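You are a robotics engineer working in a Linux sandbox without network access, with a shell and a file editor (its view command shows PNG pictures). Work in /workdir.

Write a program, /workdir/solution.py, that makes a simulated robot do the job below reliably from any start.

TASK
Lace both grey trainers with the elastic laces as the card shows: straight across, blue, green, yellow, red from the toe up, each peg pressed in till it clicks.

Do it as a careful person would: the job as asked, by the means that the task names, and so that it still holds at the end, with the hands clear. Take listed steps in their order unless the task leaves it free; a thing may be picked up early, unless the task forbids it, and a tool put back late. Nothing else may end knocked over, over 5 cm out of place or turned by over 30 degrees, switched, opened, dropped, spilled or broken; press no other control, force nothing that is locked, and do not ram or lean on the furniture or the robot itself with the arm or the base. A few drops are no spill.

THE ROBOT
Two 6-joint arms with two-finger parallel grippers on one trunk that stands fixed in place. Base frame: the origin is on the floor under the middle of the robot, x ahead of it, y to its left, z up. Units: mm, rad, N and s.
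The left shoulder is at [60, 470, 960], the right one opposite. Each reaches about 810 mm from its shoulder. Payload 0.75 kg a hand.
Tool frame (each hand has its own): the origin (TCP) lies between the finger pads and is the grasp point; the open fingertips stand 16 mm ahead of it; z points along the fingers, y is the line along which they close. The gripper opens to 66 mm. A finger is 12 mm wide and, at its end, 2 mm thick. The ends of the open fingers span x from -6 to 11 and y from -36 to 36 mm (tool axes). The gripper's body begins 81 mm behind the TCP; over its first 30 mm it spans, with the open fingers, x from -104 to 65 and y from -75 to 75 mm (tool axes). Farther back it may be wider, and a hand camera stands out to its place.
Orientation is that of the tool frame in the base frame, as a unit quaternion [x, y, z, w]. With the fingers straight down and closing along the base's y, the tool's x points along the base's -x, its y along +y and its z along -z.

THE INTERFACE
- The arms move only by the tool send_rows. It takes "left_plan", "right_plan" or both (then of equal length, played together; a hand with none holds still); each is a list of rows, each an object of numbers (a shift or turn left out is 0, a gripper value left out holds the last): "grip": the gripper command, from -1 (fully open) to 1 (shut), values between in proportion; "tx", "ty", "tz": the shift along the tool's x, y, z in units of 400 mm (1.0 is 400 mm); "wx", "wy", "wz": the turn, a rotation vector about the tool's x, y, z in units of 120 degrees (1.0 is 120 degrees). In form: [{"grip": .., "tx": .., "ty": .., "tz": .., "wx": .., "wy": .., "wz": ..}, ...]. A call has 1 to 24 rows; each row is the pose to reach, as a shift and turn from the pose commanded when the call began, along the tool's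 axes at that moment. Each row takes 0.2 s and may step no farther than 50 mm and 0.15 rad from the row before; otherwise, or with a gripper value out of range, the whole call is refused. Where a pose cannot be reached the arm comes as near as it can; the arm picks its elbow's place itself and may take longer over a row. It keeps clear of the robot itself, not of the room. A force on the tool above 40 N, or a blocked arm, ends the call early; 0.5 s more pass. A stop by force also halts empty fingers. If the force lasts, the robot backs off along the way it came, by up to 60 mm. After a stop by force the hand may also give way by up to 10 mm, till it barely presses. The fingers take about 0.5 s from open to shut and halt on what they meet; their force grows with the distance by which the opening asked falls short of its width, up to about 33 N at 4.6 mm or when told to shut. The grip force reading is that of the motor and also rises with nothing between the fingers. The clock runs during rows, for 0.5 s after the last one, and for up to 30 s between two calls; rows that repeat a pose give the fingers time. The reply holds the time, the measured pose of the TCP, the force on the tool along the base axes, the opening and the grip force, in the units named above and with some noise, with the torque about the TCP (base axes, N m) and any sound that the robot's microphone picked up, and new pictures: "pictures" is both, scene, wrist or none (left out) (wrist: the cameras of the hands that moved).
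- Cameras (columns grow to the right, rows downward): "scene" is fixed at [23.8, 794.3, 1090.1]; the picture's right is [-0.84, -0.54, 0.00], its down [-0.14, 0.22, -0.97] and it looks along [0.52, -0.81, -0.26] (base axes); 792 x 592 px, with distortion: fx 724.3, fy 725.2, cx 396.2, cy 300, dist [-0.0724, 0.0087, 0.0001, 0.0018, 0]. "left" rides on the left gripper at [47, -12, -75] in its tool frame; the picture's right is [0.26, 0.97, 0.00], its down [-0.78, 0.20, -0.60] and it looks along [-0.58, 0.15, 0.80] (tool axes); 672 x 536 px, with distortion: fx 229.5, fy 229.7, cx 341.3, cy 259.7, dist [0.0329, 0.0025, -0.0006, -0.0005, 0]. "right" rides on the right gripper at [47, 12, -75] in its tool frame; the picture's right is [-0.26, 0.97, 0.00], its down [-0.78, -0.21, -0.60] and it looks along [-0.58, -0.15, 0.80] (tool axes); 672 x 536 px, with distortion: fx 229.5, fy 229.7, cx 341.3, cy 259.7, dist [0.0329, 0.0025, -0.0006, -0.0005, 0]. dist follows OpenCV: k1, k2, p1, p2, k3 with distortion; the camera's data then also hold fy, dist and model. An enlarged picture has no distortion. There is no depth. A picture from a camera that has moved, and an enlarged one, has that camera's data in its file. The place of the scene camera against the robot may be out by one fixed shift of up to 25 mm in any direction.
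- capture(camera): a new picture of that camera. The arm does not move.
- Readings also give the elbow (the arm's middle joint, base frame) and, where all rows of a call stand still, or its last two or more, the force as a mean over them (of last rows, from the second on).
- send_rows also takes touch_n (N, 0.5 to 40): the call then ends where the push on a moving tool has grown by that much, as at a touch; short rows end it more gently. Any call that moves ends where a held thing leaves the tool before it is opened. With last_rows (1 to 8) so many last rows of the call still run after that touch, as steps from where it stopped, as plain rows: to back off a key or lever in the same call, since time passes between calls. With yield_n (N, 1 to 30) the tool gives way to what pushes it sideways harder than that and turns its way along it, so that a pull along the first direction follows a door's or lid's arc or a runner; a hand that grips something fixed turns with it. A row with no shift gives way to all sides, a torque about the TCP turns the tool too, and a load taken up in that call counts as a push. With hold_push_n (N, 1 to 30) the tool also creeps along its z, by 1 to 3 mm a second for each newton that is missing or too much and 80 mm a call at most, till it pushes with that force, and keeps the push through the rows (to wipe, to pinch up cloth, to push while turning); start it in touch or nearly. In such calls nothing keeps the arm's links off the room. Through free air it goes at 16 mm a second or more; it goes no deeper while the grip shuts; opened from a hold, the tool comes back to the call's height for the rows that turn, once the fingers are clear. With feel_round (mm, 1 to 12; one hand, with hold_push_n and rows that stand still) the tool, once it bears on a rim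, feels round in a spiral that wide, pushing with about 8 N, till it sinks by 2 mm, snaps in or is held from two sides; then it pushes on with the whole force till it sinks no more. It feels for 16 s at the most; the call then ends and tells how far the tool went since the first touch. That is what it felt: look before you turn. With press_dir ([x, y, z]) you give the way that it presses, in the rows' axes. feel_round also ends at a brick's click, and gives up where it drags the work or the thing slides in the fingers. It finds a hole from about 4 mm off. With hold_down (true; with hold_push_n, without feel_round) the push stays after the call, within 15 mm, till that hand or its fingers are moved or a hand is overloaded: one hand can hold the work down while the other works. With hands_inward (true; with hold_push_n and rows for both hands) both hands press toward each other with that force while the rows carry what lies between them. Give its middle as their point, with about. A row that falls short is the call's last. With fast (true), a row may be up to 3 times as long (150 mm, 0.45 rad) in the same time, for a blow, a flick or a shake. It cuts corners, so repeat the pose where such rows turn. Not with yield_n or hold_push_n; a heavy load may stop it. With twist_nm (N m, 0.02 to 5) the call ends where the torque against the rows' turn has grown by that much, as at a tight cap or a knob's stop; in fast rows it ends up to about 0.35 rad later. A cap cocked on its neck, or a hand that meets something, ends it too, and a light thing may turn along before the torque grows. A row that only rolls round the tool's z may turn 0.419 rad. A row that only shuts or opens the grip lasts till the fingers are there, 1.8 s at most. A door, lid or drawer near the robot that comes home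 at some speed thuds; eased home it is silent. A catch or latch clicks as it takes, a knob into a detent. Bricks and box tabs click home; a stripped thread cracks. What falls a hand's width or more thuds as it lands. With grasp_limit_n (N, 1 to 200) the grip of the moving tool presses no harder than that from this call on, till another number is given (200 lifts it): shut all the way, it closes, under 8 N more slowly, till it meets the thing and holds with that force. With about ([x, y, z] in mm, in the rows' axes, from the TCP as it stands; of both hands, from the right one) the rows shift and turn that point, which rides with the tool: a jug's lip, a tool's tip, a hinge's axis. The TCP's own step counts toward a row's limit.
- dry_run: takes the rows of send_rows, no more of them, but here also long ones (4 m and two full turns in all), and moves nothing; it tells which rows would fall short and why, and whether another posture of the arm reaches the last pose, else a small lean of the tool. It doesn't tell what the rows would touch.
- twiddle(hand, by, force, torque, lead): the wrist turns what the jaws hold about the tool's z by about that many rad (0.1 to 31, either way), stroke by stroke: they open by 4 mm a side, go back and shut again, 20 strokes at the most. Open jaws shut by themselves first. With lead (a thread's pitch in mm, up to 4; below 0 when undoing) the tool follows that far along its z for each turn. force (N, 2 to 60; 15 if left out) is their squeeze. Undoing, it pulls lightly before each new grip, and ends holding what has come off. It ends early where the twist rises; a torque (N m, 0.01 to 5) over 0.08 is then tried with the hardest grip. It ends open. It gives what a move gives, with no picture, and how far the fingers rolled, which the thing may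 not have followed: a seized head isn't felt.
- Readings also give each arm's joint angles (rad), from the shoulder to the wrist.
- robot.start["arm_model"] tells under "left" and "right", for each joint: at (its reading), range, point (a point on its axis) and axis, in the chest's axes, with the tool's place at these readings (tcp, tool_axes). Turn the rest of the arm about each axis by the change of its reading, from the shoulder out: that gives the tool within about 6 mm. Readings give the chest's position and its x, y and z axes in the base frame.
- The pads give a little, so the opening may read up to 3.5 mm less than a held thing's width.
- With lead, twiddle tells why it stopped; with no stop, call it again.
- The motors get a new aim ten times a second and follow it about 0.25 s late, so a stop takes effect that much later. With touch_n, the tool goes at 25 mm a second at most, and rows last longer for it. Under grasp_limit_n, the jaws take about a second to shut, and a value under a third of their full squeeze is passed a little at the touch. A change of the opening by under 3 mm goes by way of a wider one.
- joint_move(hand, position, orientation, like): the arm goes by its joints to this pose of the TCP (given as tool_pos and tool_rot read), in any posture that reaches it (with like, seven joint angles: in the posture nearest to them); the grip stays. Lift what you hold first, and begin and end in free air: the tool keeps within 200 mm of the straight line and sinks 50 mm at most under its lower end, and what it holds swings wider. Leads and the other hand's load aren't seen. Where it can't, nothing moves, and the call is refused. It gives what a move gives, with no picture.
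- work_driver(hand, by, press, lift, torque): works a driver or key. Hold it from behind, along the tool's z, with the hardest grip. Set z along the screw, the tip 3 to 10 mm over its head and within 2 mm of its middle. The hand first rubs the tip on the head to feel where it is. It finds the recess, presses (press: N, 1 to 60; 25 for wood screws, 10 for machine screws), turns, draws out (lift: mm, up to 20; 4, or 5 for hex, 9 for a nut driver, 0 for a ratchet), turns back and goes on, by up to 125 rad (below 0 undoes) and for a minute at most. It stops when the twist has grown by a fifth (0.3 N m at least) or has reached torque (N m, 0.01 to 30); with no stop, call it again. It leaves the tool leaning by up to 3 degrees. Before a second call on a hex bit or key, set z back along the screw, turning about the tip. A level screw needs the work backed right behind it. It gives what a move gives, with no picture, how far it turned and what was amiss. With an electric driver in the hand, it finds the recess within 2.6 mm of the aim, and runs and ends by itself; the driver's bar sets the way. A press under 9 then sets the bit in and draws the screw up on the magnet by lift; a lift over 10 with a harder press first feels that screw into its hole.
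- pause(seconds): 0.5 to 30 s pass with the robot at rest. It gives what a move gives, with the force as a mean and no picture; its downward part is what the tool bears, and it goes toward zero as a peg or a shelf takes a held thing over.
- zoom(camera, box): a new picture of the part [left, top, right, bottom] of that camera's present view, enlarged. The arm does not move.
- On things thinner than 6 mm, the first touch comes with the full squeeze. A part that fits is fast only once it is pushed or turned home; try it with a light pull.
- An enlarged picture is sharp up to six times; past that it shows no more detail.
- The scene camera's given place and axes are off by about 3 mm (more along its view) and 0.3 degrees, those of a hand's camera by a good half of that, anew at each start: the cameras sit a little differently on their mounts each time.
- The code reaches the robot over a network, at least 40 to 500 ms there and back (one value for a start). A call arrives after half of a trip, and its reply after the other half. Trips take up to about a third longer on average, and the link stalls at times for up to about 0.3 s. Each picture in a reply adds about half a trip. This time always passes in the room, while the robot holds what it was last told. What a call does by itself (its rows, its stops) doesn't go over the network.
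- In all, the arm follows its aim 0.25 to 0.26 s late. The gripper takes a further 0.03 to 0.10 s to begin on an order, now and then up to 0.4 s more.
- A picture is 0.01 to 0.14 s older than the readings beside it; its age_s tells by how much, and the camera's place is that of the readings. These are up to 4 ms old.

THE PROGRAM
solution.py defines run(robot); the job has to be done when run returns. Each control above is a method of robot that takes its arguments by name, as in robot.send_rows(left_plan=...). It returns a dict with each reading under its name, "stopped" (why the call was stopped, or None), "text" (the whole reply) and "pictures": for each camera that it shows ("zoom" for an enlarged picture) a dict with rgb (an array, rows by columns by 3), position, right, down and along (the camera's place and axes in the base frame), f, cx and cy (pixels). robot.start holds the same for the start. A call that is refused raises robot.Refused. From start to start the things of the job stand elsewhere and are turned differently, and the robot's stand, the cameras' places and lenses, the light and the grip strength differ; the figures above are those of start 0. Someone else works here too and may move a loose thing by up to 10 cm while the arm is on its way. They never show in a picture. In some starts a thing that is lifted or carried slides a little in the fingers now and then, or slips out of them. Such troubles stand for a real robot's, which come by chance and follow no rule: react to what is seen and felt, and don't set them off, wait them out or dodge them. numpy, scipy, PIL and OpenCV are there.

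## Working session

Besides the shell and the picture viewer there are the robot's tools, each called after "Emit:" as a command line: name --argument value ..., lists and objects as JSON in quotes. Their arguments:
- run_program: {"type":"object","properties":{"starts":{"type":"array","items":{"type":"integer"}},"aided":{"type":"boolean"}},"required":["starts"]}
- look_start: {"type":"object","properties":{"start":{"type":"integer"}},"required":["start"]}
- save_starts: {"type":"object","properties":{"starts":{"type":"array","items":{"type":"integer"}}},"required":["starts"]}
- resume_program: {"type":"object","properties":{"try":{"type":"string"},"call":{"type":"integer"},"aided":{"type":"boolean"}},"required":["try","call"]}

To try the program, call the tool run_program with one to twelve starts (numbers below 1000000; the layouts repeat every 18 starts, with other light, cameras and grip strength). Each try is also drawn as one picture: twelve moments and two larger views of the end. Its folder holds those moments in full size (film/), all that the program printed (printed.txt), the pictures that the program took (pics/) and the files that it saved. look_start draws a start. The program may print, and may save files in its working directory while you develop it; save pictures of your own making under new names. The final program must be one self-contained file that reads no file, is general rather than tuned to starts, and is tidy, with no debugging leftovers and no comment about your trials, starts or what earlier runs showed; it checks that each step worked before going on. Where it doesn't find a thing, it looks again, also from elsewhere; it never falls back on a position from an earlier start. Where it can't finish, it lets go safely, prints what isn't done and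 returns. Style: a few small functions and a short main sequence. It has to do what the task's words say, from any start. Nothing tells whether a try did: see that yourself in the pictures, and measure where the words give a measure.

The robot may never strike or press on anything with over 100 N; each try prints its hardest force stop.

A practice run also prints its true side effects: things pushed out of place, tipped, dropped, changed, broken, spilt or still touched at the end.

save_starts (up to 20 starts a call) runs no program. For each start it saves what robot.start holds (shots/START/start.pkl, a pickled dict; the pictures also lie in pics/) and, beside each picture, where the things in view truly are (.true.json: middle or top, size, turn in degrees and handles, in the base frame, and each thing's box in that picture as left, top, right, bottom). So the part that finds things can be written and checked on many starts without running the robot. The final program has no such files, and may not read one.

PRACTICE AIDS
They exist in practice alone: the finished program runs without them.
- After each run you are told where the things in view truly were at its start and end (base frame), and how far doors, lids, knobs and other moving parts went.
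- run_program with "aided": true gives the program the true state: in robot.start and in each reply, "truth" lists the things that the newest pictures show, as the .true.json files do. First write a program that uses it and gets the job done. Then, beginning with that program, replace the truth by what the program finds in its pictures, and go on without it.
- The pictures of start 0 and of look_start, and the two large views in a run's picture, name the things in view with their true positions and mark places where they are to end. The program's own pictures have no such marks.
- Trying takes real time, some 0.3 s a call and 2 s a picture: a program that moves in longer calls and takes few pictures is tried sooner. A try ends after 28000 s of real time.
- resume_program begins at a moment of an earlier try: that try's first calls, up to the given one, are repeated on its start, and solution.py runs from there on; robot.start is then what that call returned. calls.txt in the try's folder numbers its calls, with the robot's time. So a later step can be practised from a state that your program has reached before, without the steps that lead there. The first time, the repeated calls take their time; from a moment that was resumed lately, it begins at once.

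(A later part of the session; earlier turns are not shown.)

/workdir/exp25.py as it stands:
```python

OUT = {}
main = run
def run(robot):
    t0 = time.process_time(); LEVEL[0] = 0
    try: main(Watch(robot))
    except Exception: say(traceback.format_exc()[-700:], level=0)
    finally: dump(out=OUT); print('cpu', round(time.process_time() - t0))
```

```bash
cd /workdir && cat src/e_plan.py src/f_act.py src/g_main.py
```

```text
LIFT = 12.0


def strain(arm, p, R):
    """A cost for poses near or past the limits of the reach."""
    room = arm.room(arm.joints(p, R))
    return np.where(room < 0, 1000, 8 * np.maximum(0.15 - room, 0) + 3 * arm.near_stand(p, R))


def pose_cost(bench, p, R, width=OPENING):
    cost = strain(bench.arm, p, R)
    cost[cost < 100] += 1.5 * bench.crowding(p[cost < 100], R[cost < 100], width)
    return cost


def gripping(peg, roll, slant, flip):
    """Tool poses that pinch a peg's head: roll round its axis from the cord, slant from its axis, and the camera's side."""
    axes = peg.axes() @ about(UP, roll) @ about(Y_AXIS, slant)
    R = axes @ about(UP, np.pi * flip)
    return peg.centre + 2.2 * R[..., 2] - 0.8 * peg.axis * np.asarray(slant < 1.7)[..., None] - R @ TIP, R


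def grips(bench, peg, tried):
    """The usable grips on a peg: their poses, the peg's poses in the hand, and their costs."""
    roll, slant, flip = grid(np.radians(np.arange(-180, 180, 10)), np.radians(np.arange(5, 180, 10)), [0, 1])
    p, R = gripping(peg, roll, slant, flip)
    cost = np.interp(np.degrees(np.abs(roll)), [0, 50, 90, 110, 140, 160, 180], [0, 0, 1.2, 6, 6, 0.5, 0.3])
    cost = cost + pose_cost(bench, p, R) + strain(bench.arm, p - 25 * R[..., 2], R)
    for centre, before in tried:
        cost += 3 * (norm(centre - peg.centre) < 8) * np.maximum(1 - norm(turn_of(before.T @ R)), 0)
    pushed = np.where(np.abs(roll) < 2, np.clip(roll, -1.05, 1.05) - roll, 0)
    cords = apply(about(peg.axis, -pushed), peg.cord)
    held = Peg(peg.centre, peg.axis, cords).seen_from(p, R)
    keep = np.argsort(cost)[:min((cost < 12).sum(), 200)]
    return p[keep], R[keep], held[keep], cost[keep]


def carrying(held, goal):
    """The tool pose that brings a held peg to a goal."""
    R = goal.axes() @ inverse(held.axes())
    return goal.centre - apply(R, held.centre), R


def best_of(bench, held, goals, costs, width):
    """For each held peg, the cheapest of some goals: the costs and the goals' numbers."""
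    p, R = carrying(held[:, None], goals)
    costs = np.broadcast_to(costs, p.shape[:2]) + strain(bench.arm, p + 25 * UP, R)
    total = np.full(costs.shape, 1000.0)
    total[costs < 50] = costs[costs < 50] + pose_cost(bench, p[costs < 50], R[costs < 50], width)
    return total.min(1), total.argmin(1)


def seatings(bench, held, k):
    """For each held peg, the cost of pressing it into an eyelet, and the pose in which that is best done."""
    seat = bench.shoe.seat(k)
    spin, tilt = grid(np.radians(np.arange(-60, 61, 10)), [0, 1, 2, 3, 4])
    tilts = 0.1 * np.array([[0, 0, 0], [1, 0, 0], [-1, 0, 0], [0, 1, 0], [0, -1, 0]])[tilt] @ seat.axes().T
    R = turn(tilts) @ about(seat.axis, spin)
    goals = Peg(seat.centre + HEAD * (seat.axis - R @ seat.axis), R @ seat.axis, R @ seat.cord)
    slant, viewed = np.degrees([angle(held.axis, UP), angle(held.axis, held.centre - bench.arm.eye[0])])
    awkward = (1.5 * (held.axis[:, 0] > 0.3) + np.interp(slant, [60, 75, 85, 95, 115, 125], [0, 0.6, 2, 6, 14, 100])
               + np.interp(viewed, [10, 20, 28, 72, 85, 100, 112], [4, 1, 0, 0, 2, 2, 0]))
    cost, best = best_of(bench, held, goals, awkward[:, None] + (spin / 0.5) ** 2 + 2.5 * (tilt > 0), 15)
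    return cost, goals[best]


def table_lies(bench, colour):
    """Poses in which a peg may be laid down beside the shoe so that it is easy to grip for lacing, and their costs."""
    x, y, bearing, hand = grid([-150, -110, -45, -10, 25, 100], [120, 150, 180, 210, 250], np.radians(np.arange(0, 360, 30)), [-1, 1])
    axis, cord = leaning(np.pi / 2, bearing), leaning(np.pi / 2, bearing + hand * np.pi / 2)
    middle = bench.beside_shoe(x, y)
    reach = middle[:, None] + np.array([-42, 0, 42, 0, 0])[:, None] * cord[:, None] + np.array([0, 0, 0, -20, 20])[:, None] * axis[:, None]
    on = bench.on_board(reach, -4).all(1)
    lies = Peg(middle - 30 * cord + (HEAD + 1.5 + BOARD[2] * on[:, None]) * UP, axis, cord)
    others = np.vstack([bench.shoe.p] + [X for other, X in bench.loose.items() if other != colour])
    cost = 20 * (~on & bench.on_board(reach, 8).any(1)) + np.maximum(30 - cKDTree(others[:, :2]).query(reach[..., :2])[0].min(1), 0) / 2
    wanted = hand == -bench.arm.sign
    taken = Peg(lies.centre + 60 * cord * ~wanted[:, None], axis, np.where(wanted[:, None], cord, -cord))
    p, R = gripping(taken, np.pi / 2 * bench.arm.sign, np.radians(50), 0)
    cost = cost + 1.0 * ~wanted + 2 * pose_cost(bench, p, R) + 2 * strain(bench.arm, p - 50 * R[..., 2], R) + norm(middle - bench.beside_shoe(-20, 150)) / 200
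    keep = np.argsort(cost)[:60]
    return lies[keep], cost[keep]


def flap_lies(bench, k):
    """Poses in which a peg may be laid down on the shoe next to its eyelet, best with the pin toward the heel, and their costs."""
    seat = bench.shoe.seat(k)
    pitch, spin, roll = grid(np.radians(np.arange(10, 121, 15)), [-0.6, -0.3, 0, 0.3, 0.6], [-0.8, -0.4, 0, 0.4, 0.8])
    R = about(UP, spin) @ about(bench.shoe.R[:, 1], pitch) @ about(seat.axis, roll)
    centre = seat.centre + np.outer(np.interp(pitch, [0, 1.0, 1.6], [10, 4, 2.5]), UP) + 2 * seat.cord
    return Peg(centre, R @ seat.axis, R @ seat.cord), (np.abs(pitch - 1.1) + np.abs(spin) + 0.6 * np.abs(roll)) * 3


def layings(bench, held, colour, k):
    """For each held peg, the cost of laying it down for a better grip, and the pose in which that is best done."""
    goals, costs = flap_lies(bench, k) if bench.shoe.clicked[k ^ 1] else table_lies(bench, colour)
    cost, best = best_of(bench, held, goals, costs, OPENING)
    return cost, goals[best]


def choose(bench, colour, pegs, k, tried):
    """Which peg to take and by which pose, and whether it can go straight to its eyelet."""
    arm, plans = bench.arm, []
    options = [(peg, *grips(bench, peg, tried)) for peg in pegs]
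    for direct, handicap in ((True, 0), (False, 5)):
        for peg, p, R, held, cost in options:
            if not len(cost):
                continue
            further, goals = seatings(bench, held, k) if direct else layings(bench, held, colour, k)
            for i in np.argsort(cost + further)[:40]:
                there, axes = carrying(held[i], goals[i])
                if not bench.shoe.clicked[k ^ 1] or arm.smooth(arm.line((p[i] + LIFT * UP, R[i]), (there + LIFT * UP, axes), 5)):
                    plans.append((cost[i] + further[i] + handicap, peg, (p[i], R[i]), held[i], direct))
                    say('  plan', direct, cost[i].round(1), further[i].round(1), describe_grip(bench, peg, R[i]), level=2)  #dbg
                    break
        if plans and min(plan[0] for plan in plans) < 5:
            break
    if not plans or min(plan[0] for plan in plans) > 40:
        raise Failed('no grip on the lace can be reached')
    return min(plans, key=lambda plan: plan[0])[1:]


ATTEMPTS = 12


def pick(bench, colour, peg, p, R, held):
    """Pinch a peg's head, after a last look at it, and lift it a little."""
    arm = bench.arm
    back = max(b for b in (25, 32, 40) if b == 25 or arm.room(arm.joints(p - b * R[:, 2], R)) > 0)
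    arm.open_to(OPENING)
    bench.travel(arm.joints(p - back * R[:, 2], R))
    seen, area = track_peg(arm.zoom(peg.centre, 22), colour, peg)
    say('  track', seen.centre - peg.centre, round(area), level=2)  #dbg
    if area > 45 or norm(seen.centre - peg.centre) > 6:
        raise Failed('the lace has moved')
    p = p + seen.centre - peg.centre
    arm.go(p - 12 * R[:, 2], R, 10, 1.0, R[:, 2])
    arm.go(p, R, 3, 1.5)
    miss = arm.miss(p, R) @ R
    arm.open_to(0)
    say('  at', miss, arm.count, 'width', arm.width, level=2)  #dbg
    if not 8.5 < arm.width < 13:
        raise Failed('the grip missed the peg')
    bench.held, bench.taken_at = Peg(held.centre - miss * [1, 0, 1], held.axis, held.cord), (p, R)
    arm.go(p + LIFT * UP, R, 5)


def check_hold(bench, colour):
    """See how the peg sits in the hand; gives the picture."""
    arm, held = bench.arm, bench.held
    view = arm.zoom(arm.p + arm.R @ (held.centre + [4, 0, 8]), 36)
    bench.held, area = held_peg(view, colour, held)
    say('  held', bench.held.centre, 'was', held.centre[::2], np.degrees([np.arctan2(-h.axis[0], h.axis[2]) for h in (bench.held, held)] + [angle(bench.held.cord, held.cord)]).round(), round(area), arm.width, versus(arm, colour, bench.held.moved(arm.p, arm.R)), level=2)  #dbg
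    KEEP[-1]['held'] = bench.held.centre, bench.held.axis, bench.held.cord  #dbg
    if arm.width < 8.5 or area > 40:
        bench.held = held
        raise Failed('the peg has slipped')
    return view


def trail(goal, colour):
    """The way to a goal on which a lace's hanging end is set down first, where its cord is to point: shifts from the goal."""
    way = np.array([[0.76, 1.0], [0.61, 0.58], [0.4, 0.25], [0.16, 0.05], [0, 0]]) * LACES[colour][0]
    return way @ [unit(goal.cord * [1, 1, 0]), UP]


def hover(bench, goal, shift):
    """The posture that holds the peg so far from a goal, or as near to that as the reach allows."""
    p, R = carrying(bench.held, goal)
    return bench.arm.raised(bench.arm.joints(p + shift - 0.1 * UP, R), p[2] + shift[2])


def seating(bench, k):
    cost, goals = seatings(bench, bench.held[None], k)
    if cost[0] > 20:
        raise Failed('the peg sits too badly in the hand')
    return goals[0]


def bring_first(bench, colour, k):
    """Carry a lace to its first eyelet, so that its other peg comes to lie by the second."""
    way = trail(bench.shoe.seat(k), colour) + 15 * UP
    bench.travel(hover(bench, seating(bench, k), way[0] + 8 * UP))
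    check_hold(bench, colour)
    if bench.shoe.follow([bench.arm.zoom(bench.shoe.p, 60)]) < 2:
        bench.find_shoe()
        bench.travel(hover(bench, seating(bench, k), way[0] + 8 * UP))
    goal = seating(bench, k)
    bench.loose[colour] = bench.shoe.eyelets()[[k, k ^ 1]]
    for shift in way[1:]:
        bench.arm.swing(hover(bench, goal, shift), False)


def bring_second(bench, goal):
    """Carry a lace's second peg to just above a goal, straight and slowly so that the cord stays slack."""
    p, R = carrying(bench.held, goal)
    bench.arm.go(p + LIFT * UP, R, 6)


def press(bench, goal, aside):
    """Lower the held peg's pin into an eyelet and push, keeping it on its line; gives whether it clicked."""
    arm, clicks, up = bench.arm, bench.arm.clicks, -goal.axis
    p, R = carrying(bench.held, goal)
    p, trim = p + aside * across(R[:, 0] + R[:, 2] * np.sign(R[:, 0] @ up), up), np.zeros(3)
    arm.go(p + 11 * up, R, 3, 0.6, up)
    trace = [bench.held.moved(arm.p, arm.R).seen_from(goal.centre, goal.axes()).centre.round(1).tolist(), arm.count]  #dbg
    for depth in (-6, -2, 2, 6, 10, 15, 20):
        arm.follow(arm.joints(p + trim - (depth - np.array([[2], [0]])) * up, R))
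        miss = arm.miss(p, R)
        drift = miss - up * (miss @ up)
        trace.append(bench.held.moved(arm.p, arm.R).seen_from(goal.centre, goal.axes()).centre.round(1).tolist())  #dbg
        if arm.clicks > clicks or norm(drift) > 4 or miss @ up < -4:
            break
        trim -= 0.6 * drift
    say('  press', aside, str(trace).replace(',', ''), np.array(arm.reply[arm.side + '_contact_force']) @ up // 1, arm.clicks > clicks)  #dbg
    arm.follow([arm.q])
    if arm.clicks == clicks:
        arm.go(p + LIFT * up, R, 4)
    return arm.clicks > clicks


def press_in(bench, colour, k):
    """Bring the held peg home in an eyelet."""
    if bench.shoe.clicked[k ^ 1]:
        bring_second(bench, seating(bench, k))
    else:
        bring_first(bench, colour, k)
    for aside in (0, 0, np.random.choice([-1.5, 1.5])):
        bench.shoe.follow([check_hold(bench, colour)])
        goal = seating(bench, k)
        say('  seat', k, np.degrees([angle(goal.cord, bench.shoe.seat(k).cord), angle(goal.axis, bench.shoe.seat(k).axis)]).round(), level=2)  #dbg
        if press(bench, goal, aside):
            bench.shoe.clicked[k], bench.held = True, None
            return
    raise Failed('the peg did not click')


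def lay_down(bench, colour, k):
    """Put the held peg down where it can be gripped better, or else where it was taken from."""
    cost, goals = layings(bench, bench.held[None], colour, k)
    goal = goals[0] if cost[0] < 30 else bench.held.moved(bench.taken_at[0] + 3 * UP, bench.taken_at[1])
    say(' lay', cost.round(1), describe(bench, goal))  #dbg
    if bench.shoe.clicked[k ^ 1]:
        bring_second(bench, goal)
    else:
        way = trail(goal, colour) + 8 * UP
        bench.travel(hover(bench, goal, way[0] + 8 * UP))
        bench.loose[colour] = np.linspace(goal.centre, goal.centre + 60 * goal.cord, 8)
        for shift in way[1:]:
            bench.arm.swing(hover(bench, goal, shift), False)
    bench.arm.go(*carrying(bench.held, goal), 3)


def let_go(bench, colour, k):
    """Lay down what is still held, open the fingers and draw back."""
    arm = bench.arm
    with suppress(Failed):
        if bench.held is not None and arm.width > 8:
            lay_down(bench, colour, k)
        elif bench.held is not None:
            bench.loose[colour] = np.array([[*arm.p[:2], TABLE + 6 + min(arm.p[2] - TABLE - bench.above(arm.p), 80)]])
    bench.held = None
    if arm.width < OPENING + 2:
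        arm.open_to(OPENING - 2)
        with suppress(Failed):
            arm.swing(arm.raised(arm.q, arm.p[2] + 30), False)


def note_home(shoe, colour, pegs):
    """Bring up to date which pegs of a lace are home; gives those that aren't."""
    free = list(pegs)
    for k in 2 * COLOURS.index(colour) + np.arange(2):
        seat = shoe.seat(k)
        peg = min(pegs, key=lambda peg: norm(peg.centre - seat.centre))
        off = norm(peg.centre - seat.centre)
        if off < 6: say('  seated', k, shoe.clicked[k], peg.seen_from(seat.centre, seat.axes()).centre, np.degrees(angle(peg.axis, seat.axis)).round(), level=2)  #dbg
        if off < (3.5 if shoe.clicked[k] else 1.5 * (abs(peg.axis @ seat.axis) > 0.97)):
            shoe.clicked[k] = True
            free.remove(peg)
        elif len(pegs) == 2:
            shoe.clicked[k] = False
    return free


def lace(bench, colour, attempts):
    """Bring both pegs of a lace home in their eyelets, the inner one first; gives whether they are seen there."""
    shoe, tried, outer = bench.shoe, [], 2 * COLOURS.index(colour)
    for _ in range(attempts):
        k = outer
        try:
            free = note_home(shoe, colour, bench.find_lace(colour))
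            if shoe.clicked[outer:outer + 2].all():
                return True
            k = outer + (not shoe.clicked[outer + 1])
            peg, (p, R), held, direct = choose(bench, colour, free, k, tried)
            say(' take', k, direct, describe_grip(bench, peg, R))  #dbg
            tried.append((peg.centre, R))
            pick(bench, colour, peg, p, R, held)
            if direct:
                press_in(bench, colour, k)
            else:
                check_hold(bench, colour)
        except Failed as trouble:
            say(' FAILED', trouble)  #dbg
        let_go(bench, colour, k)
    return False


def retry(step, times=3):
    for _ in range(times - 1):
        with suppress(Failed):
            return step()
    return step()


def withdraw(bench):
    """Take an arm out of the other one's way."""
    bench.focus = bench.shoe.p
    retry(lambda: bench.travel(parked(bench.arm)))


def prepare(robot):
    """Find the shoes, and for each arm calibrate it on its shoe and look over its side of the table."""
    arms = [Arm(robot, side) for side in ('left', 'right')]
    for arm in arms:
        retry(lambda: arm.swing(parked(arm)))
    shoes = retry(lambda: find_shoes(arms))
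    benches = [Bench(arm, shoe, shoes) for arm, shoe in zip(arms, shoes)]
    for bench in benches:
        retry(bench.get_ready)
        OUT[bench.arm.side] = dict(offsets=bench.arm.offsets, mount=bench.arm.mount, p=bench.shoe.p, R=bench.shoe.R, eye=bench.arm.eye)  #dbg
        withdraw(bench)
    return benches


def run(robot):
    undone = {(side, colour) for side in ('left', 'right') for colour in COLOURS}
    try:
        benches = prepare(robot)
        for colour in COLOURS:
            for bench in benches:
                if lace(bench, colour, ATTEMPTS):
                    undone.discard((bench.arm.side, colour))
                say('LACE', bench.arm.side, colour, int((bench.arm.side, colour) not in undone))  #dbg
                withdraw(bench)
    except Failed as trouble:
        print('Stopped:', trouble)
    for side, colour in sorted(undone):
        print('Not done: the %s lace of the %s shoe' % (colour, side))
```

```bash
cd /workdir && cat dev.py && echo ---- && cat st.py && echo ---- && cat exp.py && echo ---- && cat t30.py && echo --- && cat show2.py && ls runs | tail -30
```

```text
import pickle,sys,glob,json,os
exec(open('/workdir/src/a_core.py').read()); [exec(open(f).read(),globals()) for f in sorted(glob.glob('/workdir/src/*.py'))[1:]]
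from mont import mont
np.set_printoptions(suppress=True,linewidth=200,precision=2)
class Fake:
    def send_rows(s,**k): return s.start
    def __init__(s,n): s.start=pickle.load(open(f'/workdir/shots/{n}/start.pkl','rb'))
def draw_peg(view,peg,im=None,col=(255,0,255)):
    im=view.rgb.copy() if im is None else im
    F=frame(peg.axis,peg.cord); P=lambda X:(view.pixels(peg.centre+np.array(X)@F.T)*16).astype(np.int32)
    X=np.vstack([np.c_[r*CIRCLE,np.full(48,z)] for r,z in ((4.2,-6),(5.26,-5.56),(5.7,-4.5),(5.7,5.8))])
    cv2.polylines(im,[P(np.c_[4.2*CIRCLE,np.full(48,-6)])],True,col,1,cv2.LINE_AA,4)
    cv2.polylines(im,[cv2.convexHull(P(X))],True,col,1,cv2.LINE_AA,4)
    cv2.polylines(im,[P([[0,0,6],[0,0,14]])],False,(0,255,255),2,cv2.LINE_AA,4)
    cv2.polylines(im,[P([[6,0,0],[14,0,0]])],False,(255,255,255),1,cv2.LINE_AA,4)
    return im
def crop(im,view,c,r=22):
    u=view.pixels(c); h=int(r*view.f/((c-view.p)@view.R[:,2]))
    return cv2.getRectSubPix(im,(int(2.5*h),2*h),(float(u[0]),float(u[1])))
from PIL import Image
def load(f):
    d=json.load(open(f+'.json')); d['rgb']=np.array(Image.open(f+'.png').convert('RGB')); return d
_z,_n=Arm.zoom,Arm.note
exec(open('/workdir/exp_common.py').read()); Arm.zoom,Arm.note=_z,_n; np.set_printoptions(precision=2)
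def benches(n,d):
    shoes=[Shoe(s,d['out'][k]['p'],d['out'][k]['R']) for k,s in (('left',1),('right',-1))]; B={}
    for side,sh in zip(('left','right'),shoes):
        o=d['out'][side]; A=Arm(Fake(n),side); A.offsets,A.mount,A.eye=o['offsets'],o['mount'],o['eye']; B[side]=Bench(A,sh,shoes)
    return B
----
import sys,glob,re,collections
run=sys.argv[1]
for f in sorted(glob.glob(f'runs/{run}_start*/log.txt'),key=lambda f:int(f.split('start')[1].split('/')[0])):
    out=[];cur=''
    for l in open(f):
        w=l.split()
        if len(w)<3: continue
        if w[2]=='take': cur+=' '+w[3]+('D' if w[4]=='True' else 'r')
        elif w[2]=='press': cur+='+' if w[-1]=='True' else '-'
        elif w[2]=='lay': cur+='L'
        elif w[2]=='FAILED': cur+='!'+{'click':'clk','moved':'mov','slipped':'slip','reached':'nogrip','found':'nf','stopped':'STOP','peg':'miss','reach':'oor','hand':'bad'}.get(w[-1],w[-1])
        elif w[2]=='LACE': out.append(f'{w[3][0]}{w[4][0].upper()}{"" if w[5]=="1" else "xx"}@{w[0]}:{cur}'); cur=''
        elif w[2] in('SYNC','REFUSED'): cur+='<'+w[2]+'>'
    print(f.split('start')[1].split('/')[0],' | '.join(out),cur)
----

OUT = {}
def run(robot):
    LEVEL[0] = 1
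    rng = np.random.default_rng(0)
    try:
        arms = [Arm(robot, side) for side in ('left', 'right')]
        for arm in arms: arm.swing(parked(arm))
        for arm in arms:
            arm.open_to(0)
            for x, y, lean, bear, roll in ((330, 330, .7, 2.6, 0), (560, 300, .8, 3.1, 0), (600, 330, .5, 2.2, 0)):
                R = frame(-leaning(lean, arm.sign * bear), -UP) @ about(UP, np.pi)
                p = np.array([x, arm.sign * y, TABLE + 30]) - R @ TIP
                if arm.room(arm.joints(p, R)) < 0: continue
                arm.swing(arm.joints(p + 80 * UP, R), False); arm.swing(arm.joints(p, R), False)
                try:
                    for d in [(0, 0, -z) for z in (10, 20, 25, 30, 35, 40, 45, 50)] + [(*rng.uniform(-12, 12, 2), -rng.uniform(40, 52)) for _ in range(14)] + [(0, 0, 0)]:
                        arm.follow(arm.joints(p + np.array([d, d]), R))
                        r = arm.reply; s = arm.side
                        LOG.append((s, arm.backward(*arm.aim), arm.q, np.array(r[s + '_contact_force']), np.array(r[s + '_wrist_torque']), d, (x, y)))
                except Failed as e: say(e)
                arm.swing(arm.joints(p + 120 * UP, R), False)
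            arm.swing(parked(arm))
        print(arm.reply['text'][:900]); print(str(arm.reply.get('truth'))[:300])
    except Exception: say(traceback.format_exc()[-700:], level=0)
    finally: dump(out=OUT)
----
import glob,re,sys,numpy as np
rows=[]
for f in sorted(glob.glob(f'runs/{sys.argv[1]}_start*/log.txt')):
    prev=None; L=open(f).read().split('\n'); n=f.split('start')[1].split('/')[0]
    for j,l in enumerate(L):
        w=l.split()
        if len(w)<3: continue
        if w[2]=='take': prev=None; grip=' '.join(w[6:11:2])
        if w[2]=='held': m=re.search(r'held \[(.*?)\] was \[.*?\] \[(.*?)\]',l); held=m[2].split()[0]; c=m[1].split(); tl=re.search(r'tilt (\S+)',l)
        if w[2]=='shoe': marks=re.search(r'\[\[(.*?)\]\]',l)[1].replace(', ',''); sh=re.search(r'\]\] (\[.*?\])',l)[1]
        if w[2]=='seat': seat=' '.join(w[3:])
        if w[2]=='press':
            P=np.array([[float(x) for x in m.split()] for m in re.findall(r'\[(-?[\d.]+ -?[\d.]+ -?[\d.]+)\]',l)])
            side=next(x.split()[3][0] for x in L[j:] if ' LACE ' in x) if any(' LACE ' in x for x in L[j:]) else '?'
            rows.append(dict(ok=w[-1]=='True',first=prev is None,n=n,i=w[1],side=side,seat=seat,P=P,f=w[-2],grip=grip,held=held,marks=marks,sh=sh,c=c,tilt=tl[1] if tl else '')); prev=1
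if __name__=='__main__':
    for side in 'lr':
        for k in range(8):
            R=[r for r in rows if r['first'] and r['side']==side and r['seat'][0]==str(k)]; print(side,k,'%d/%d'%(sum(r['ok'] for r in R),len(R)),end=' | ')
        print()
    for r in sorted([r for r in rows if not r['ok'] and r['first']],key=lambda r:(r['side'],r['seat'][0])):
        P=r['P']; print(r['n'],r['i'],r['side'],r['seat'],'g',r['grip'],'h',r['held'],r['c'][0],r['c'][2],r['tilt'],'m',r['marks'],'z',' '.join('%.0f'%-z for z in P[:,2]),'xy',P[1,:2],P[-1,:2],r['f'])
---
from data import *
run,cols,w,r=sys.argv[1],int(sys.argv[2]),int(sys.argv[3]),float(sys.argv[4]); ims=[];lab=[]
for a in sys.argv[5:]:
    n,ks=a.split(':'); d,vs=run_views(f'runs/{run}_start{n}')
    for k in ks.split(','):
        for i in range(int(k.split('-')[0]),int(k.split('-')[-1])+1):
            kk,f=vs[i-1]; v=view_of(kk,f); im=(255*(v.rgb/255.)**.7).astype(np.uint8); c=kk['args'][0]
            if 'held' in kk: g=Peg(*kk['held']).moved(*v.tool); im=draw_peg(v,g,im); c=g.centre
            for g in kk.get('pegs',[]): im=draw_peg(v,Peg(*g),im)
            ims.append(crop(im,v,c,r) if r else im); lab.append(f'{n} #{i}')
mont(ims,'v/a.png',cols,w,int(w*.8),lab)
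019_start0
019_start1
019_start2
020_start0
021_start0
021_start1
021_start2
022_start0
022_start1
022_start2
022_start3
022_start4
022_start5
022_start6
022_start7
023_start3
024_start3
024_start5
025_start0
025_start1
025_start10
025_start12
025_start15
025_start16
025_start3
025_start5
025_start6
025_start9
026_start13
026_start7
```

View /workdir/start0/pics/000_scene.png

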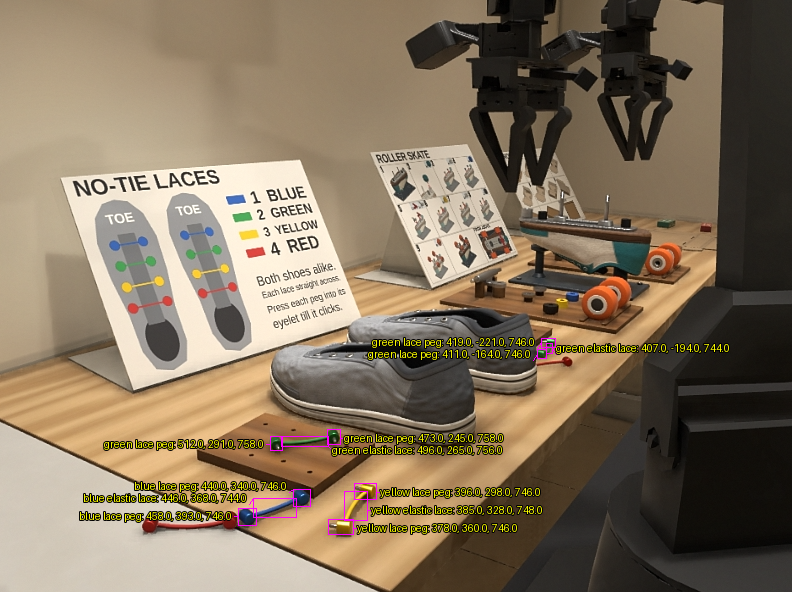

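```bash
cd /workdir && cp exp25.py exp.py && python3 st.py 025 && python3 t30.py 025 | cut -c1-220
```

```text
0 lB@386: 1D!oorL 1D-!badL 1D+ 0D+ | rB@708: 1rL 1D+ 0rL 0D!oorL 0rL 0rL 0rL 0D+ | lG@932: 3rL 3D-+ 2D-!badL 2D+ | rG@1154: 3D-+ 2rL 2D!STOP 2D--+ | lY@1394: 5D+ 4D---!clkL 4D-!oorL 4D- | rY@1669: 5rL!nogrip 5rL 5D+ 4D---!clkL 4D+ | lR@1820: 7rL 7D+ 6D+ | rR@1998: 7D+ 6D---!clkL 6D+ 
1 lB@294: 1D+ 0D---!clkL 0D--+ | rB@389: 1D+ 0D+ | lG@599: 3r!miss 3r!STOP 3r!STOP 3rL 3D+ 2D+ | rG@748: 3rL 3D+ 2D+ | lY@894: 5D+ 4D--+ | rY@1014: 5D+ 4D+ | lR@1256: 7D---!clkL 7D+ 6D- | rR@1385: 7D!STOP 7D+ 6D+ 
3 lB@240: 1D+ 0D!oorL 0D+ | rB@543: 1rL 1D---!clkL 1D-+ 0D!oorL 0D+ | lG@747: 3D-!badL 3D+ 2D+ | rG@1062: 3D-+ 2D--!oorL 2D!oorL 2D---!clkL 2D+ | lY@1235: 5rL 5D+ 4D+ | rY@1468: 5rL 5D+ 4D---!clkL 4D- | lR@1589: 7D+ 6D-+ | rR@1731: 7D+ 6D-+ 
5 lB@243: 1D+ 0D+ | rB@511:!STOP 1rL 1D+ 0rL 0rL 0rL 0rL 0D-+ | lG@614: 3D+ 2D+ | rG@907: 3rL 3D---!clkL 3D-+ 2D!oorL 2D+ | lY@1049: 5rL 5D+ 4D+ | rY@1282: 5rL 5D+ 4D---!clkL 4rL 4D+ | lR@1421: 7rL 7D+ 6D+ | rRxx@1613: 7rL 7D+ 6D!miss!nogrip!nogrip!nogrip!nogrip!nogrip!nogrip!nogrip!nogrip!nogrip 
6 lB@381: 1D-+ 0D!badL 0rL 0D!badL 0D---!clkL 0rL 0D+ | rB@565: 1rL 1D-+ 0D-!badL 0D+ | lG@669: 3D+ 2D+ | rG@951: 3D---!clkL 3D!miss 3rL 3D+ 2D!mov 2D+ | lY@1074: 5D--+ 4D+ | rY@1339: 5rL 5D+ 4D---!clkL 4D---!clkL 4D-+ | lR@1431: 7D+ 6D+ | rR@1627: 7D+ 6D---!clkL 6D!mov 6D+ 
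9 lB@225: 1rL 1D+ 0D+ | rB@409: 1D---!clkL 1D+ 0D+ | lG@539: 3D!mov 3D+ 2D+ | rG@750: 3rL 3D+ 2D---!clkL 2D+ | lY@896: 5rL 5D+ 4D+ | rY@1008: 5D+ 4D+ | lRxx@1186: 7rL 7D+!nogrip!nogrip!nogrip!nogrip!nogrip!nogrip!nogrip!nogrip!nogrip!nogrip | rR@1399: 7D+ 6D---!clkL 6D!oorL 6D+ 
10 lB@323: 1rL 1D+ 0D!badL 0D+ | rB@520: 1rL 1D+ 0D!oorL 0D+ | lG@684: 3D+ 2D!oorL 2D+ | rGxx@1590: 3D--!badL 3D!nfL 3D!nfL 3D!nfL 3D!nfL 3D!nfL 3D!nfL 3D!nfL 3D!nfL 3rL 3D!nfL 3D!nfL | lY@1719: 5D+ 4D+ | rYxx@2579: 5D!nfL 5D!nfL 5D!nfL 5rL 5D!nfL 5D!nfL 5D!nfL 5D!nfL 5D!nfL 5D!nfL 5D!nfL 5D!nfL | lR@2729: 7rL 7D+ 6D+ | rRxx@3472: 7rL 7D!nfL 7D!nfL 7D!nfL 7D!nfL 7D!nfL 7D!STOP!nf!nf!nf!nf!nf 
12 lB@178: 1D+ 0D+ | rB@580: 1rL 1D-!badL 1D!STOPL 1D-+ 0rL 0rL 0rL 0r!miss 0r!miss!nogrip 0D+ | lG@688: 3D+ 2D+ | rGxx@1235: 3D<REFUSED>!STOPL 3D<REFUSED>!STOPL 3D<REFUSED>!STOPL 3rL 3rL 3D<REFUSED>!STOPL 3rL 3rL 3rL 3D<REFUSED>!STOPL 3D<REFUSED>!STOPL 3rL | lY@1370: 5rL 5D+ 4D+ | rYxx@1500: 5D+!nogrip!nogrip!nogrip!nogrip!nogrip!nogrip!nogrip!nogrip!nogrip!nogrip!nogrip | lR@1612: 7D+ 6D+ | rRxx@1769: 7D---!clkL!nogrip!nogrip!nogrip!nogrip!nogrip!nogrip!nogrip 6r!miss<REFUSED>!nogrip!nogrip!nogrip 
15 lB@234: 1D+ 0D+ | rB@348: 1D-+ 0D+ | lG@466: 3D+ 2D+ | rG@630: 3rL 3D+ 2D+ | lY@845: 5rL 5rL 5D+ 4D--+ | rY@963: 5D+ 4D+ | lR@1087: 7D+ 6D+ | rR@1271: 7D+ 6D!STOPL 6D+ 
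16 lB@308: 1D+ 0D!oorL 0D!miss 0rL 0D+ | rB@425: 1D-+ 0D+ | lG@545: 3D+ 2D+ | rG@802: 3rL 3D--!badL 3D+ 2D+ | lY@931: 5D+ 4D-+ | rY@1129: 5rL 5D--+ 4D+ | lR@1248: 7D+ 6D+ | rR@1390: 7rL 7D+ 6D+ 
l 0 9/12 | l 1 9/11 | l 2 10/11 | l 3 9/11 | l 4 6/12 | l 5 9/10 | l 6 7/9 | l 7 10/11 | 
r 0 9/11 | r 1 5/13 | r 2 7/11 | r 3 5/12 | r 4 6/13 | r 5 8/9 | r 6 6/10 | r 7 8/9 | 
1 #40 l 0 [10. 0.] g -40 55 0 h 57. 3.3 13.4 20/19 m 13 z 11 8 6 5 3 2 1 1 xy [ 0.9 -0.9] [ 0.4 -0.8] 14.0
1 #46 l 0 [0. 0.] g -0 65 0 h 62. 3.9 14.4 19/18 m 13 z 10 7 5 xy [-2.9 -2.6] [-3.2 -2.8] 1.0
6 #58 l 0 [20. 0.] g 30 55 0 h 66. 4.6 13.9 22/22 m 135 z 9 8 6 5 4 3 1 1 xy [-0.1  0.1] [ 0.5 -0.3] 13.0
0 #40 l 1 [10. 0.] g 90 75 0 h 72. 1.7 12.7 19/19 m  z 10 8 8 8 8 8 8 7 xy [0.9 1. ] [1.5 2.5] 16.0
6 #41 l 1 [20. 0.] g 80 55 0 h 56. 1.6 14.9 20/19 m  z 10 7 7 6 5 4 3 3 xy [0.1 0.5] [1.7 2.4] 13.0
0 #110 l 2 [0. 6.] g -50 65 0 h 83. 3.1 13.5 28/26 m 013 z 10 7 7 5 5 4 4 4 xy [1.1 0.9] [ 0.6 -0.5] 19.0
0 #105 l 3 [10. 0.] g 90 65 0 h 66. 2.1 13.3 15/14 m 01 z 12 10 9 9 9 9 9 9 xy [1.6 2. ] [1.8 1.8] 19.0
3 #83 l 3 [0. 0.] g 90 55 0 h 61. -0.6 14. 16/15 m 01 z 10 9 9 8 8 7 6 xy [0.3 1. ] [2.  3.8] 17.0
0 #151 l 4 [0. 0.] g -40 55 0 h 59. 3.3 13. 19/19 m 023 z 11 9 8 8 8 8 8 8 xy [ 0.4 -0.7] [-0.7 -3.8] 17.0
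0 #157 l 4 [10. 0.] g -50 65 0 h 65. 5.7 12.6 19/19 m 01235 z 11 8 8 8 7 7 7 7 xy [ 0.6 -1.6] [-0.2 -3. ] 17.0
0 #162 l 4 [0. 0.] g -30 45 1 h -46. 2.4 12.9 20/19 m 46 z 11 7 7 7 7 6 6 6 xy [-0.6 -1. ] [ 1.5 -1.6] 21.0
1 #116 l 4 [0. 0.] g -40 55 0 h 60. 2.9 14.1 20/20 m 023 z 12 8 8 7 7 7 7 xy [-0.6 -1.3] [-0.7 -3.9] 14.0
15 #106 l 4 [0. 0.] g -40 55 0 h 61. 4. 13.6 19/20 m 023 z 11 7 7 7 6 6 6 6 xy [ 0.2 -0.2] [ 1.6 -3.3] 18.0
16 #113 l 4 [0. 0.] g -40 55 0 h 61. 3.3 13. 20/19 m 0235 z 12 8 7 7 8 7 7 xy [-0.1 -0.8] [ 1.  -4.1] 16.0
6 #145 l 5 [20. 0.] g 80 55 0 h 52. 0.8 15. 19/18 m 123 z 10 9 7 6 4 3 2 2 xy [0.4 0.2] [2.6 2.7] 16.0
1 #155 l 6 [0. 0.] g -60 55 0 h 58. 3.2 13.4  m 2345 z 11 8 6 4 4 3 1 0 xy [ 0.1 -0.4] [ 2.  -2.9] 16.0
3 #180 l 6 [0. 0.] g -60 15 1 h -24. 5.9 14.8  m  z 10 7 6 5 4 xy [-0.2  0.1] [ 2.  -3.7] 14.0
1 #142 l 7 [10. 0.] g 80 75 0 h 74. 1.4 12.8  m 0 z 10 7 5 5 3 3 1 1 xy [-0.2  0.3] [-0.2 -0.2] 17.0
5 #86 r 0 [10. 0.] g 90 75 0 h 80. 2.4 14.5 24/23 m  z 12 7 7 6 6 6 6 6 xy [ 1.  -0.4] [0.6 1.1] 14.0
6 #87 r 0 [10. 6.] g 90 85 0 h 90. 2.7 13.6  m 1 z 12 7 6 5 4 3 3 3 xy [-0.8  0.5] [-0.3 -0.5] 24.0
12 #50 r 1 [60. 6.] g -90 55 0 h 60. 2. 14.1 27/24 m  z 12 8 8 7 6 4 3 3 xy [ 2.7 -0.3] [ 1.6 -1.1] 12.0
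12 #65 r 1 [60. 0.] g -90 55 0 h 52. 2.3 14.1 19/19 m  z 12 7 7 7 7 7 7 6 xy [ 3.1 -0.5] [ 3.9 -1.7] 13.0
15 #49 r 1 [0. 0.] g -90 65 0 h 65. 1. 13.4 18/19 m  z 11 7 6 4 2 2 1 -0 xy [-0.2  0.7] [ 1.5 -3.4] 15.0
16 #56 r 1 [0. 0.] g -90 65 0 h 56. 3.7 12. 16/17 m 0 z 11 7 7 6 7 6 6 6 xy [ 0.5 -1. ] [ 0.6 -2. ] 20.0
3 #56 r 1 [0. 0.] g -80 55 0 h 61. 3.7 15.4  m  z 10 6 5 5 5 5 5 xy [ 1.6 -1.8] [ 1.  -3.9] 12.0
3 #65 r 1 [10. 0.] g -90 55 0 h 62. 1.4 15.5  m  z 11 7 7 6 6 5 xy [ 1. -1.] [ 3.8 -4.4] 11.0
6 #82 r 1 [20. 0.] g -80 55 0 h 54. 2.6 14.6  m  z 11 6 5 4 2 2 2 1 xy [ 1.5 -0.5] [ 1.8 -2.6] 12.0
9 #49 r 1 [0. 6.] g -100 75 0 h 70. 3.9 14.1 19/17 m  z 11 8 7 7 7 7 6 xy [ 1.1 -1.3] [ 1.9 -3.6] 13.0
0 #137 r 2 [0. 0.] g 40 55 0 h 59. 2.2 13.  m 015 z 12 7 7 7 7 7 7 7 xy [-0.6  1.6] [0.3 2.9] 17.0
3 #109 r 2 [0. 0.] g 50 55 0 h 58. 2.4 13.9  m 013 z 11 6 6 6 6 4 4 3 xy [0.  0.5] [1.7 2.7] 15.0
3 #120 r 2 [0. 0.] g 50 55 0 h 57. 2.4 13.  m 0135 z 11 7 6 6 6 6 6 xy [ 0.6 -0.4] [2.4 3.5] 15.0
9 #94 r 2 [0. 0.] g 90 55 0 h 27. 2.2 13.9 11/20 m 01 z 11 5 4 3 2 1 xy [-1.1 -1. ] [2.1 3.8] 11.0
0 #124 r 3 [20. 6.] g -90 55 0 h 59. 3.2 14.2  m 1 z 11 5 5 5 3 2 2 3 xy [ 1.  -0.6] [0.9 0.1] 20.0
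10 #97 r 3 [10. 0.] g -90 75 0 h 73. -0.2 14. 15/16 m 01 z 10 7 7 7 7 7 7 6 xy [ 0.9 -0.3] [ 0.2 -1.7] 17.0
16 #87 r 3 [10. 0.] g -90 55 0 h 57. 1.9 13.7 17/15 m 01 z 12 8 8 8 8 8 8 7 xy [-0.8 -0.6] [-0.5 -1.7] 20.0
3 #104 r 3 [10. 0.] g -80 65 0 h 69. 1.6 14.4  m  z 10 7 7 6 6 6 5 4 xy [-0.9  0.2] [ 1.9 -2.7] 15.0
5 #113 r 3 [40. 0.] g -90 55 0 h 54. 1.6 12.9 12/13 m 1 z 10 7 6 6 6 5 4 3 xy [ 0.1 -0.8] [ 0.7 -0.6] 18.0
5 #122 r 3 [40. 0.] g -80 55 0 h 49. 1.9 14. 13/18 m 5 z 9 8 8 8 8 7 6 6 xy [ 0.9 -1.1] [ 1.8 -2. ] 17.0
6 #114 r 3 [20. 0.] g -90 55 0 h 56. 1.1 13.3  m 01 z 10 6 6 5 4 3 2 1 xy [ 0.1 -1.1] [ 1.3 -2.1] 16.0
0 #189 r 4 [0. 0.] g 60 65 0 h 62. 3.1 14.  m 01 z 12 8 8 7 8 8 7 7 xy [-0.1  1.2] [1.5 3.4] 14.0
3 #162 r 4 [10. 0.] g 50 55 0 h 63. 2. 14.4  m 013 z 10 7 7 7 7 7 6 xy [0.1 0.3] [0.3 4.5] 12.0
3 #168 r 4 [10. 0.] g 60 45 1 h -46. 3.8 15.3  m 6 z 11 6 6 4 3 3 1 xy [-0.1  0.1] [0.9 4. ] 13.0
5 #167 r 4 [20. 0.] g 60 55 0 h 55. 1.2 14.4  m 013 z 12 8 8 7 7 7 7 6 xy [ 2.1 -0.5] [3.6 2.6] 18.0
6 #168 r 4 [20. 0.] g 50 55 0 h 51. 2.7 14.7  m 0235 z 11 7 7 6 6 3 2 1 xy [-1.7  0.7] [1.1 2.2] 12.0
6 #174 r 4 [0. 0.] g 30 55 0 h 65. 2. 13.3  m 0235 z 9 9 7 5 xy [-0.3  0. ] [-3.9  4.7] 4.0
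6 #181 r 4 [0. 0.] g 50 65 0 h 69. 2.4 14.7  m 0135 z 11 7 6 6 6 6 5 3 xy [-1.5  1.6] [0.  3.5] 12.0
16 #129 r 5 [10. 0.] g -90 55 0 h 59. 2.2 13.2  m 0123 z 10 8 8 7 7 7 7 7 xy [-0.8 -0.7] [-1.2 -1.1] 21.0
0 #223 r 6 [0. 0.] g 50 55 0 h 60. 0.2 13.5  m 245 z 9 8 8 8 7 xy [ 0.7 -0.2] [3.3 3.3] 8.0
3 #194 r 6 [0. 0.] g 80 15 1 h -15. 5.3 17.7  m  z 10 8 7 7 7 xy [-0.3  1.7] [0.6 6.1] 11.0
6 #209 r 6 [10. 0.] g 60 55 0 h 59. 3. 14.8  m 2345 z 11 8 6 6 5 5 4 4 xy [-0.8  0.7] [0.8 4.1] 13.0
9 #176 r 6 [0. 0.] g 60 15 1 h -15. 3.4 14.8  m 6 z 11 8 6 4 3 2 xy [0.3 0.9] [1.6 4.5] 14.0
12 #228 r 7 [60. 6.] g -80 65 0 h 63. 0.7 14.5  m 13 z 9 8 8 6 6 4 1 1 xy [0.7 0. ] [-0.2  1.2] 9.0
```

```bash
cd /workdir && grep -h -B3 -A1 "REFUSED" runs/025_start12/log.txt | cut -c1-260 | head -24; grep -h " STOP " runs/025_start*/log.txt | cut -c1-330; python3 - <<'E'
import sys; sys.argv=['x','025']
exec(open('t30.py').read().split("if __name__")[0])
import collections
for ok in (True,False):
    R=[r for r in rows if r['ok']==ok and len(r['P'])>3]
    for j in (1,2,3):
        print(ok,j,np.histogram([-r['P'][j,2] for r in R],bins=np.arange(0,11))[0])
print(collections.Counter(len(r['P']) for r in rows if r['ok']))
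E
```

```text
709 #108   at [ 0.6 -1.1  0.1] 0 width 10.2
723 #109   held [ 1.  -0.  13.6] was [ 2.3 14.2] [53. 55.  1.] 0 10.5 true [ 1.4  1.7 -0.9] tilt 13/12
723 #110   shoe [[6]] [-0.  -0.3] 0.0 [0.]
723 #110 REFUSED row 1 steps farther than a row can; nothing moved
725 #110  FAILED the arm was stopped
--
766 #113   at [-1.1  0.2  0.1] 0 width 10.4
779 #114   held [ 3.4  0.  13.9] was [ 4.1 14.2] [50. 55.  6.] 1 10.4 true [ 1.1  2.3 -0.5] tilt 9/9
779 #115   shoe [[6]] [-0.   0.1] -0.0 [0.]
779 #115 REFUSED row 1 steps farther than a row can; nothing moved
781 #115  FAILED the arm was stopped
--
819 #118   at [-0.1  0.6  0.1] 1 width 10.8
833 #119   held [ 2.4  0.  13.9] was [ 3.  14.1] [54. 55.  1.] 1 10.9 true [ 0.9  2.4 -0.3] tilt 10/13
833 #120   shoe [[6]] [-0.  0.] -0.0 [0.]
833 #120 REFUSED row 1 steps farther than a row can; nothing moved
835 #120  FAILED the arm was stopped
--
943 #131   at [-0.2  0.8 -0.4] 0 width 10.3
954 #132   held [ 3.7  0.  15. ] was [ 3.1 14.7] [57. 55. 11.] 1 10.3 true [0.6 1.6 0. ] tilt 16/16
954 #133   shoe [[6]] [0.1 0. ] 0.0 [0.]
954 #133 REFUSED row 1 steps farther than a row can; nothing moved
955 #133  FAILED the arm was stopped
--
1077 #133 STOP ['stopped in row 1 (right hand): the held thing left the tool; the commanded pose is now the measured one'] [ 0.6  0.7  1.7  2.3  0.5 -2.3]
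429 #69 STOP ['stopped in row 4 (left hand): the force on the tool passed its limit at 40 N (the readings are from after the stop); the commanded pose is now the mea'] [ 0.7  0.7  1.6 -0.7  1.3 -0.8]
449 #71 STOP ['stopped in row 5 (left hand): the force on the tool passed its limit at 40 N (the readings are from after the stop); the commanded pose is now the mea'] [ 0.7  0.9  1.3 -0.6  1.6 -0.7]
1276 #161 STOP [] [ 1.2  0.3  2.3 -1.2  0.8 -2.7]
3346 #452 STOP ['stopped in row 5 (right hand): the held thing left the tool; the commanded pose is now the measured one'] [ 0.6  0.6  0.9  0.   1.4 -0.8]
284 #51 STOP ['stopped in row 3 (right hand): the force on the tool passed its limit at 40 N (the readings are from after the stop); the commanded pose is now the me'] [ 0.8  1.1  0.6 -0.2  0.8 -2.5]
314 #58 STOP ['stopped in row 5 (right hand): the force on the tool passed its limit at 40 N (the readings are from after the stop); the commanded pose is now the me'] [ 0.8  1.   0.7  0.   0.8 -2.8]
1677 #230 STOP ['stopped in row 3 (right hand): the force on the tool passed its limit at 40 N (the readings are from after the stop); the commanded pose is now the me'] [ 1.1  1.1  0.6 -0.8  1.1 -2.4]
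656 #91 STOP ['stopped in row 6 (left hand): the held thing left the tool; the commanded pose is now the measured one'] [0.7 0.1 2.1 0.1 1.  0.1]
1214 #148 STOP ['stopped in row 2 (right hand): the force on the tool passed its limit at 43 N (the readings are from after the stop); the commanded pose is now the me'] [0.6 0.7 2.5 2.9 1.4 0.3]
264 #49 STOP ['stopped in row 6 (right hand): the held thing left the tool; the commanded pose is now the measured one'] [0.9 0.2 2.  0.1 1.  0. ]
47 #12 STOP ['stopped in row 10 (left hand): the force on the tool passed its limit at 40 N (the readings are from after the stop); the commanded pose is now the me'] [ 0.7  0.2  2.   0.2  0.8 -0.5]
249 #52 STOP ['stopped in row 6 (right hand): the force on the tool passed its limit at 49 N (the readings are from after the stop); the commanded pose is now the me'] [-0.3  0.1  2.   0.2  1.   0.3]
True 1 [ 0  0  0  0  1  9 32 68 28  5]
True 2 [ 0  0  1  3 22 59 39 17  2  1]
True 3 [ 0  8  8 29 52 31 10  5  1  0]
False 1 [ 0  0  0  0  1  5 16 36 23  9]
False 2 [ 1  0  1  1  8 18 23 30  8  1]
False 3 [ 0  0  1  6 15 13 22 25  6  1]
Counter({6: 51, 7: 40, 5: 38, 8: 8, 4: 7})
```

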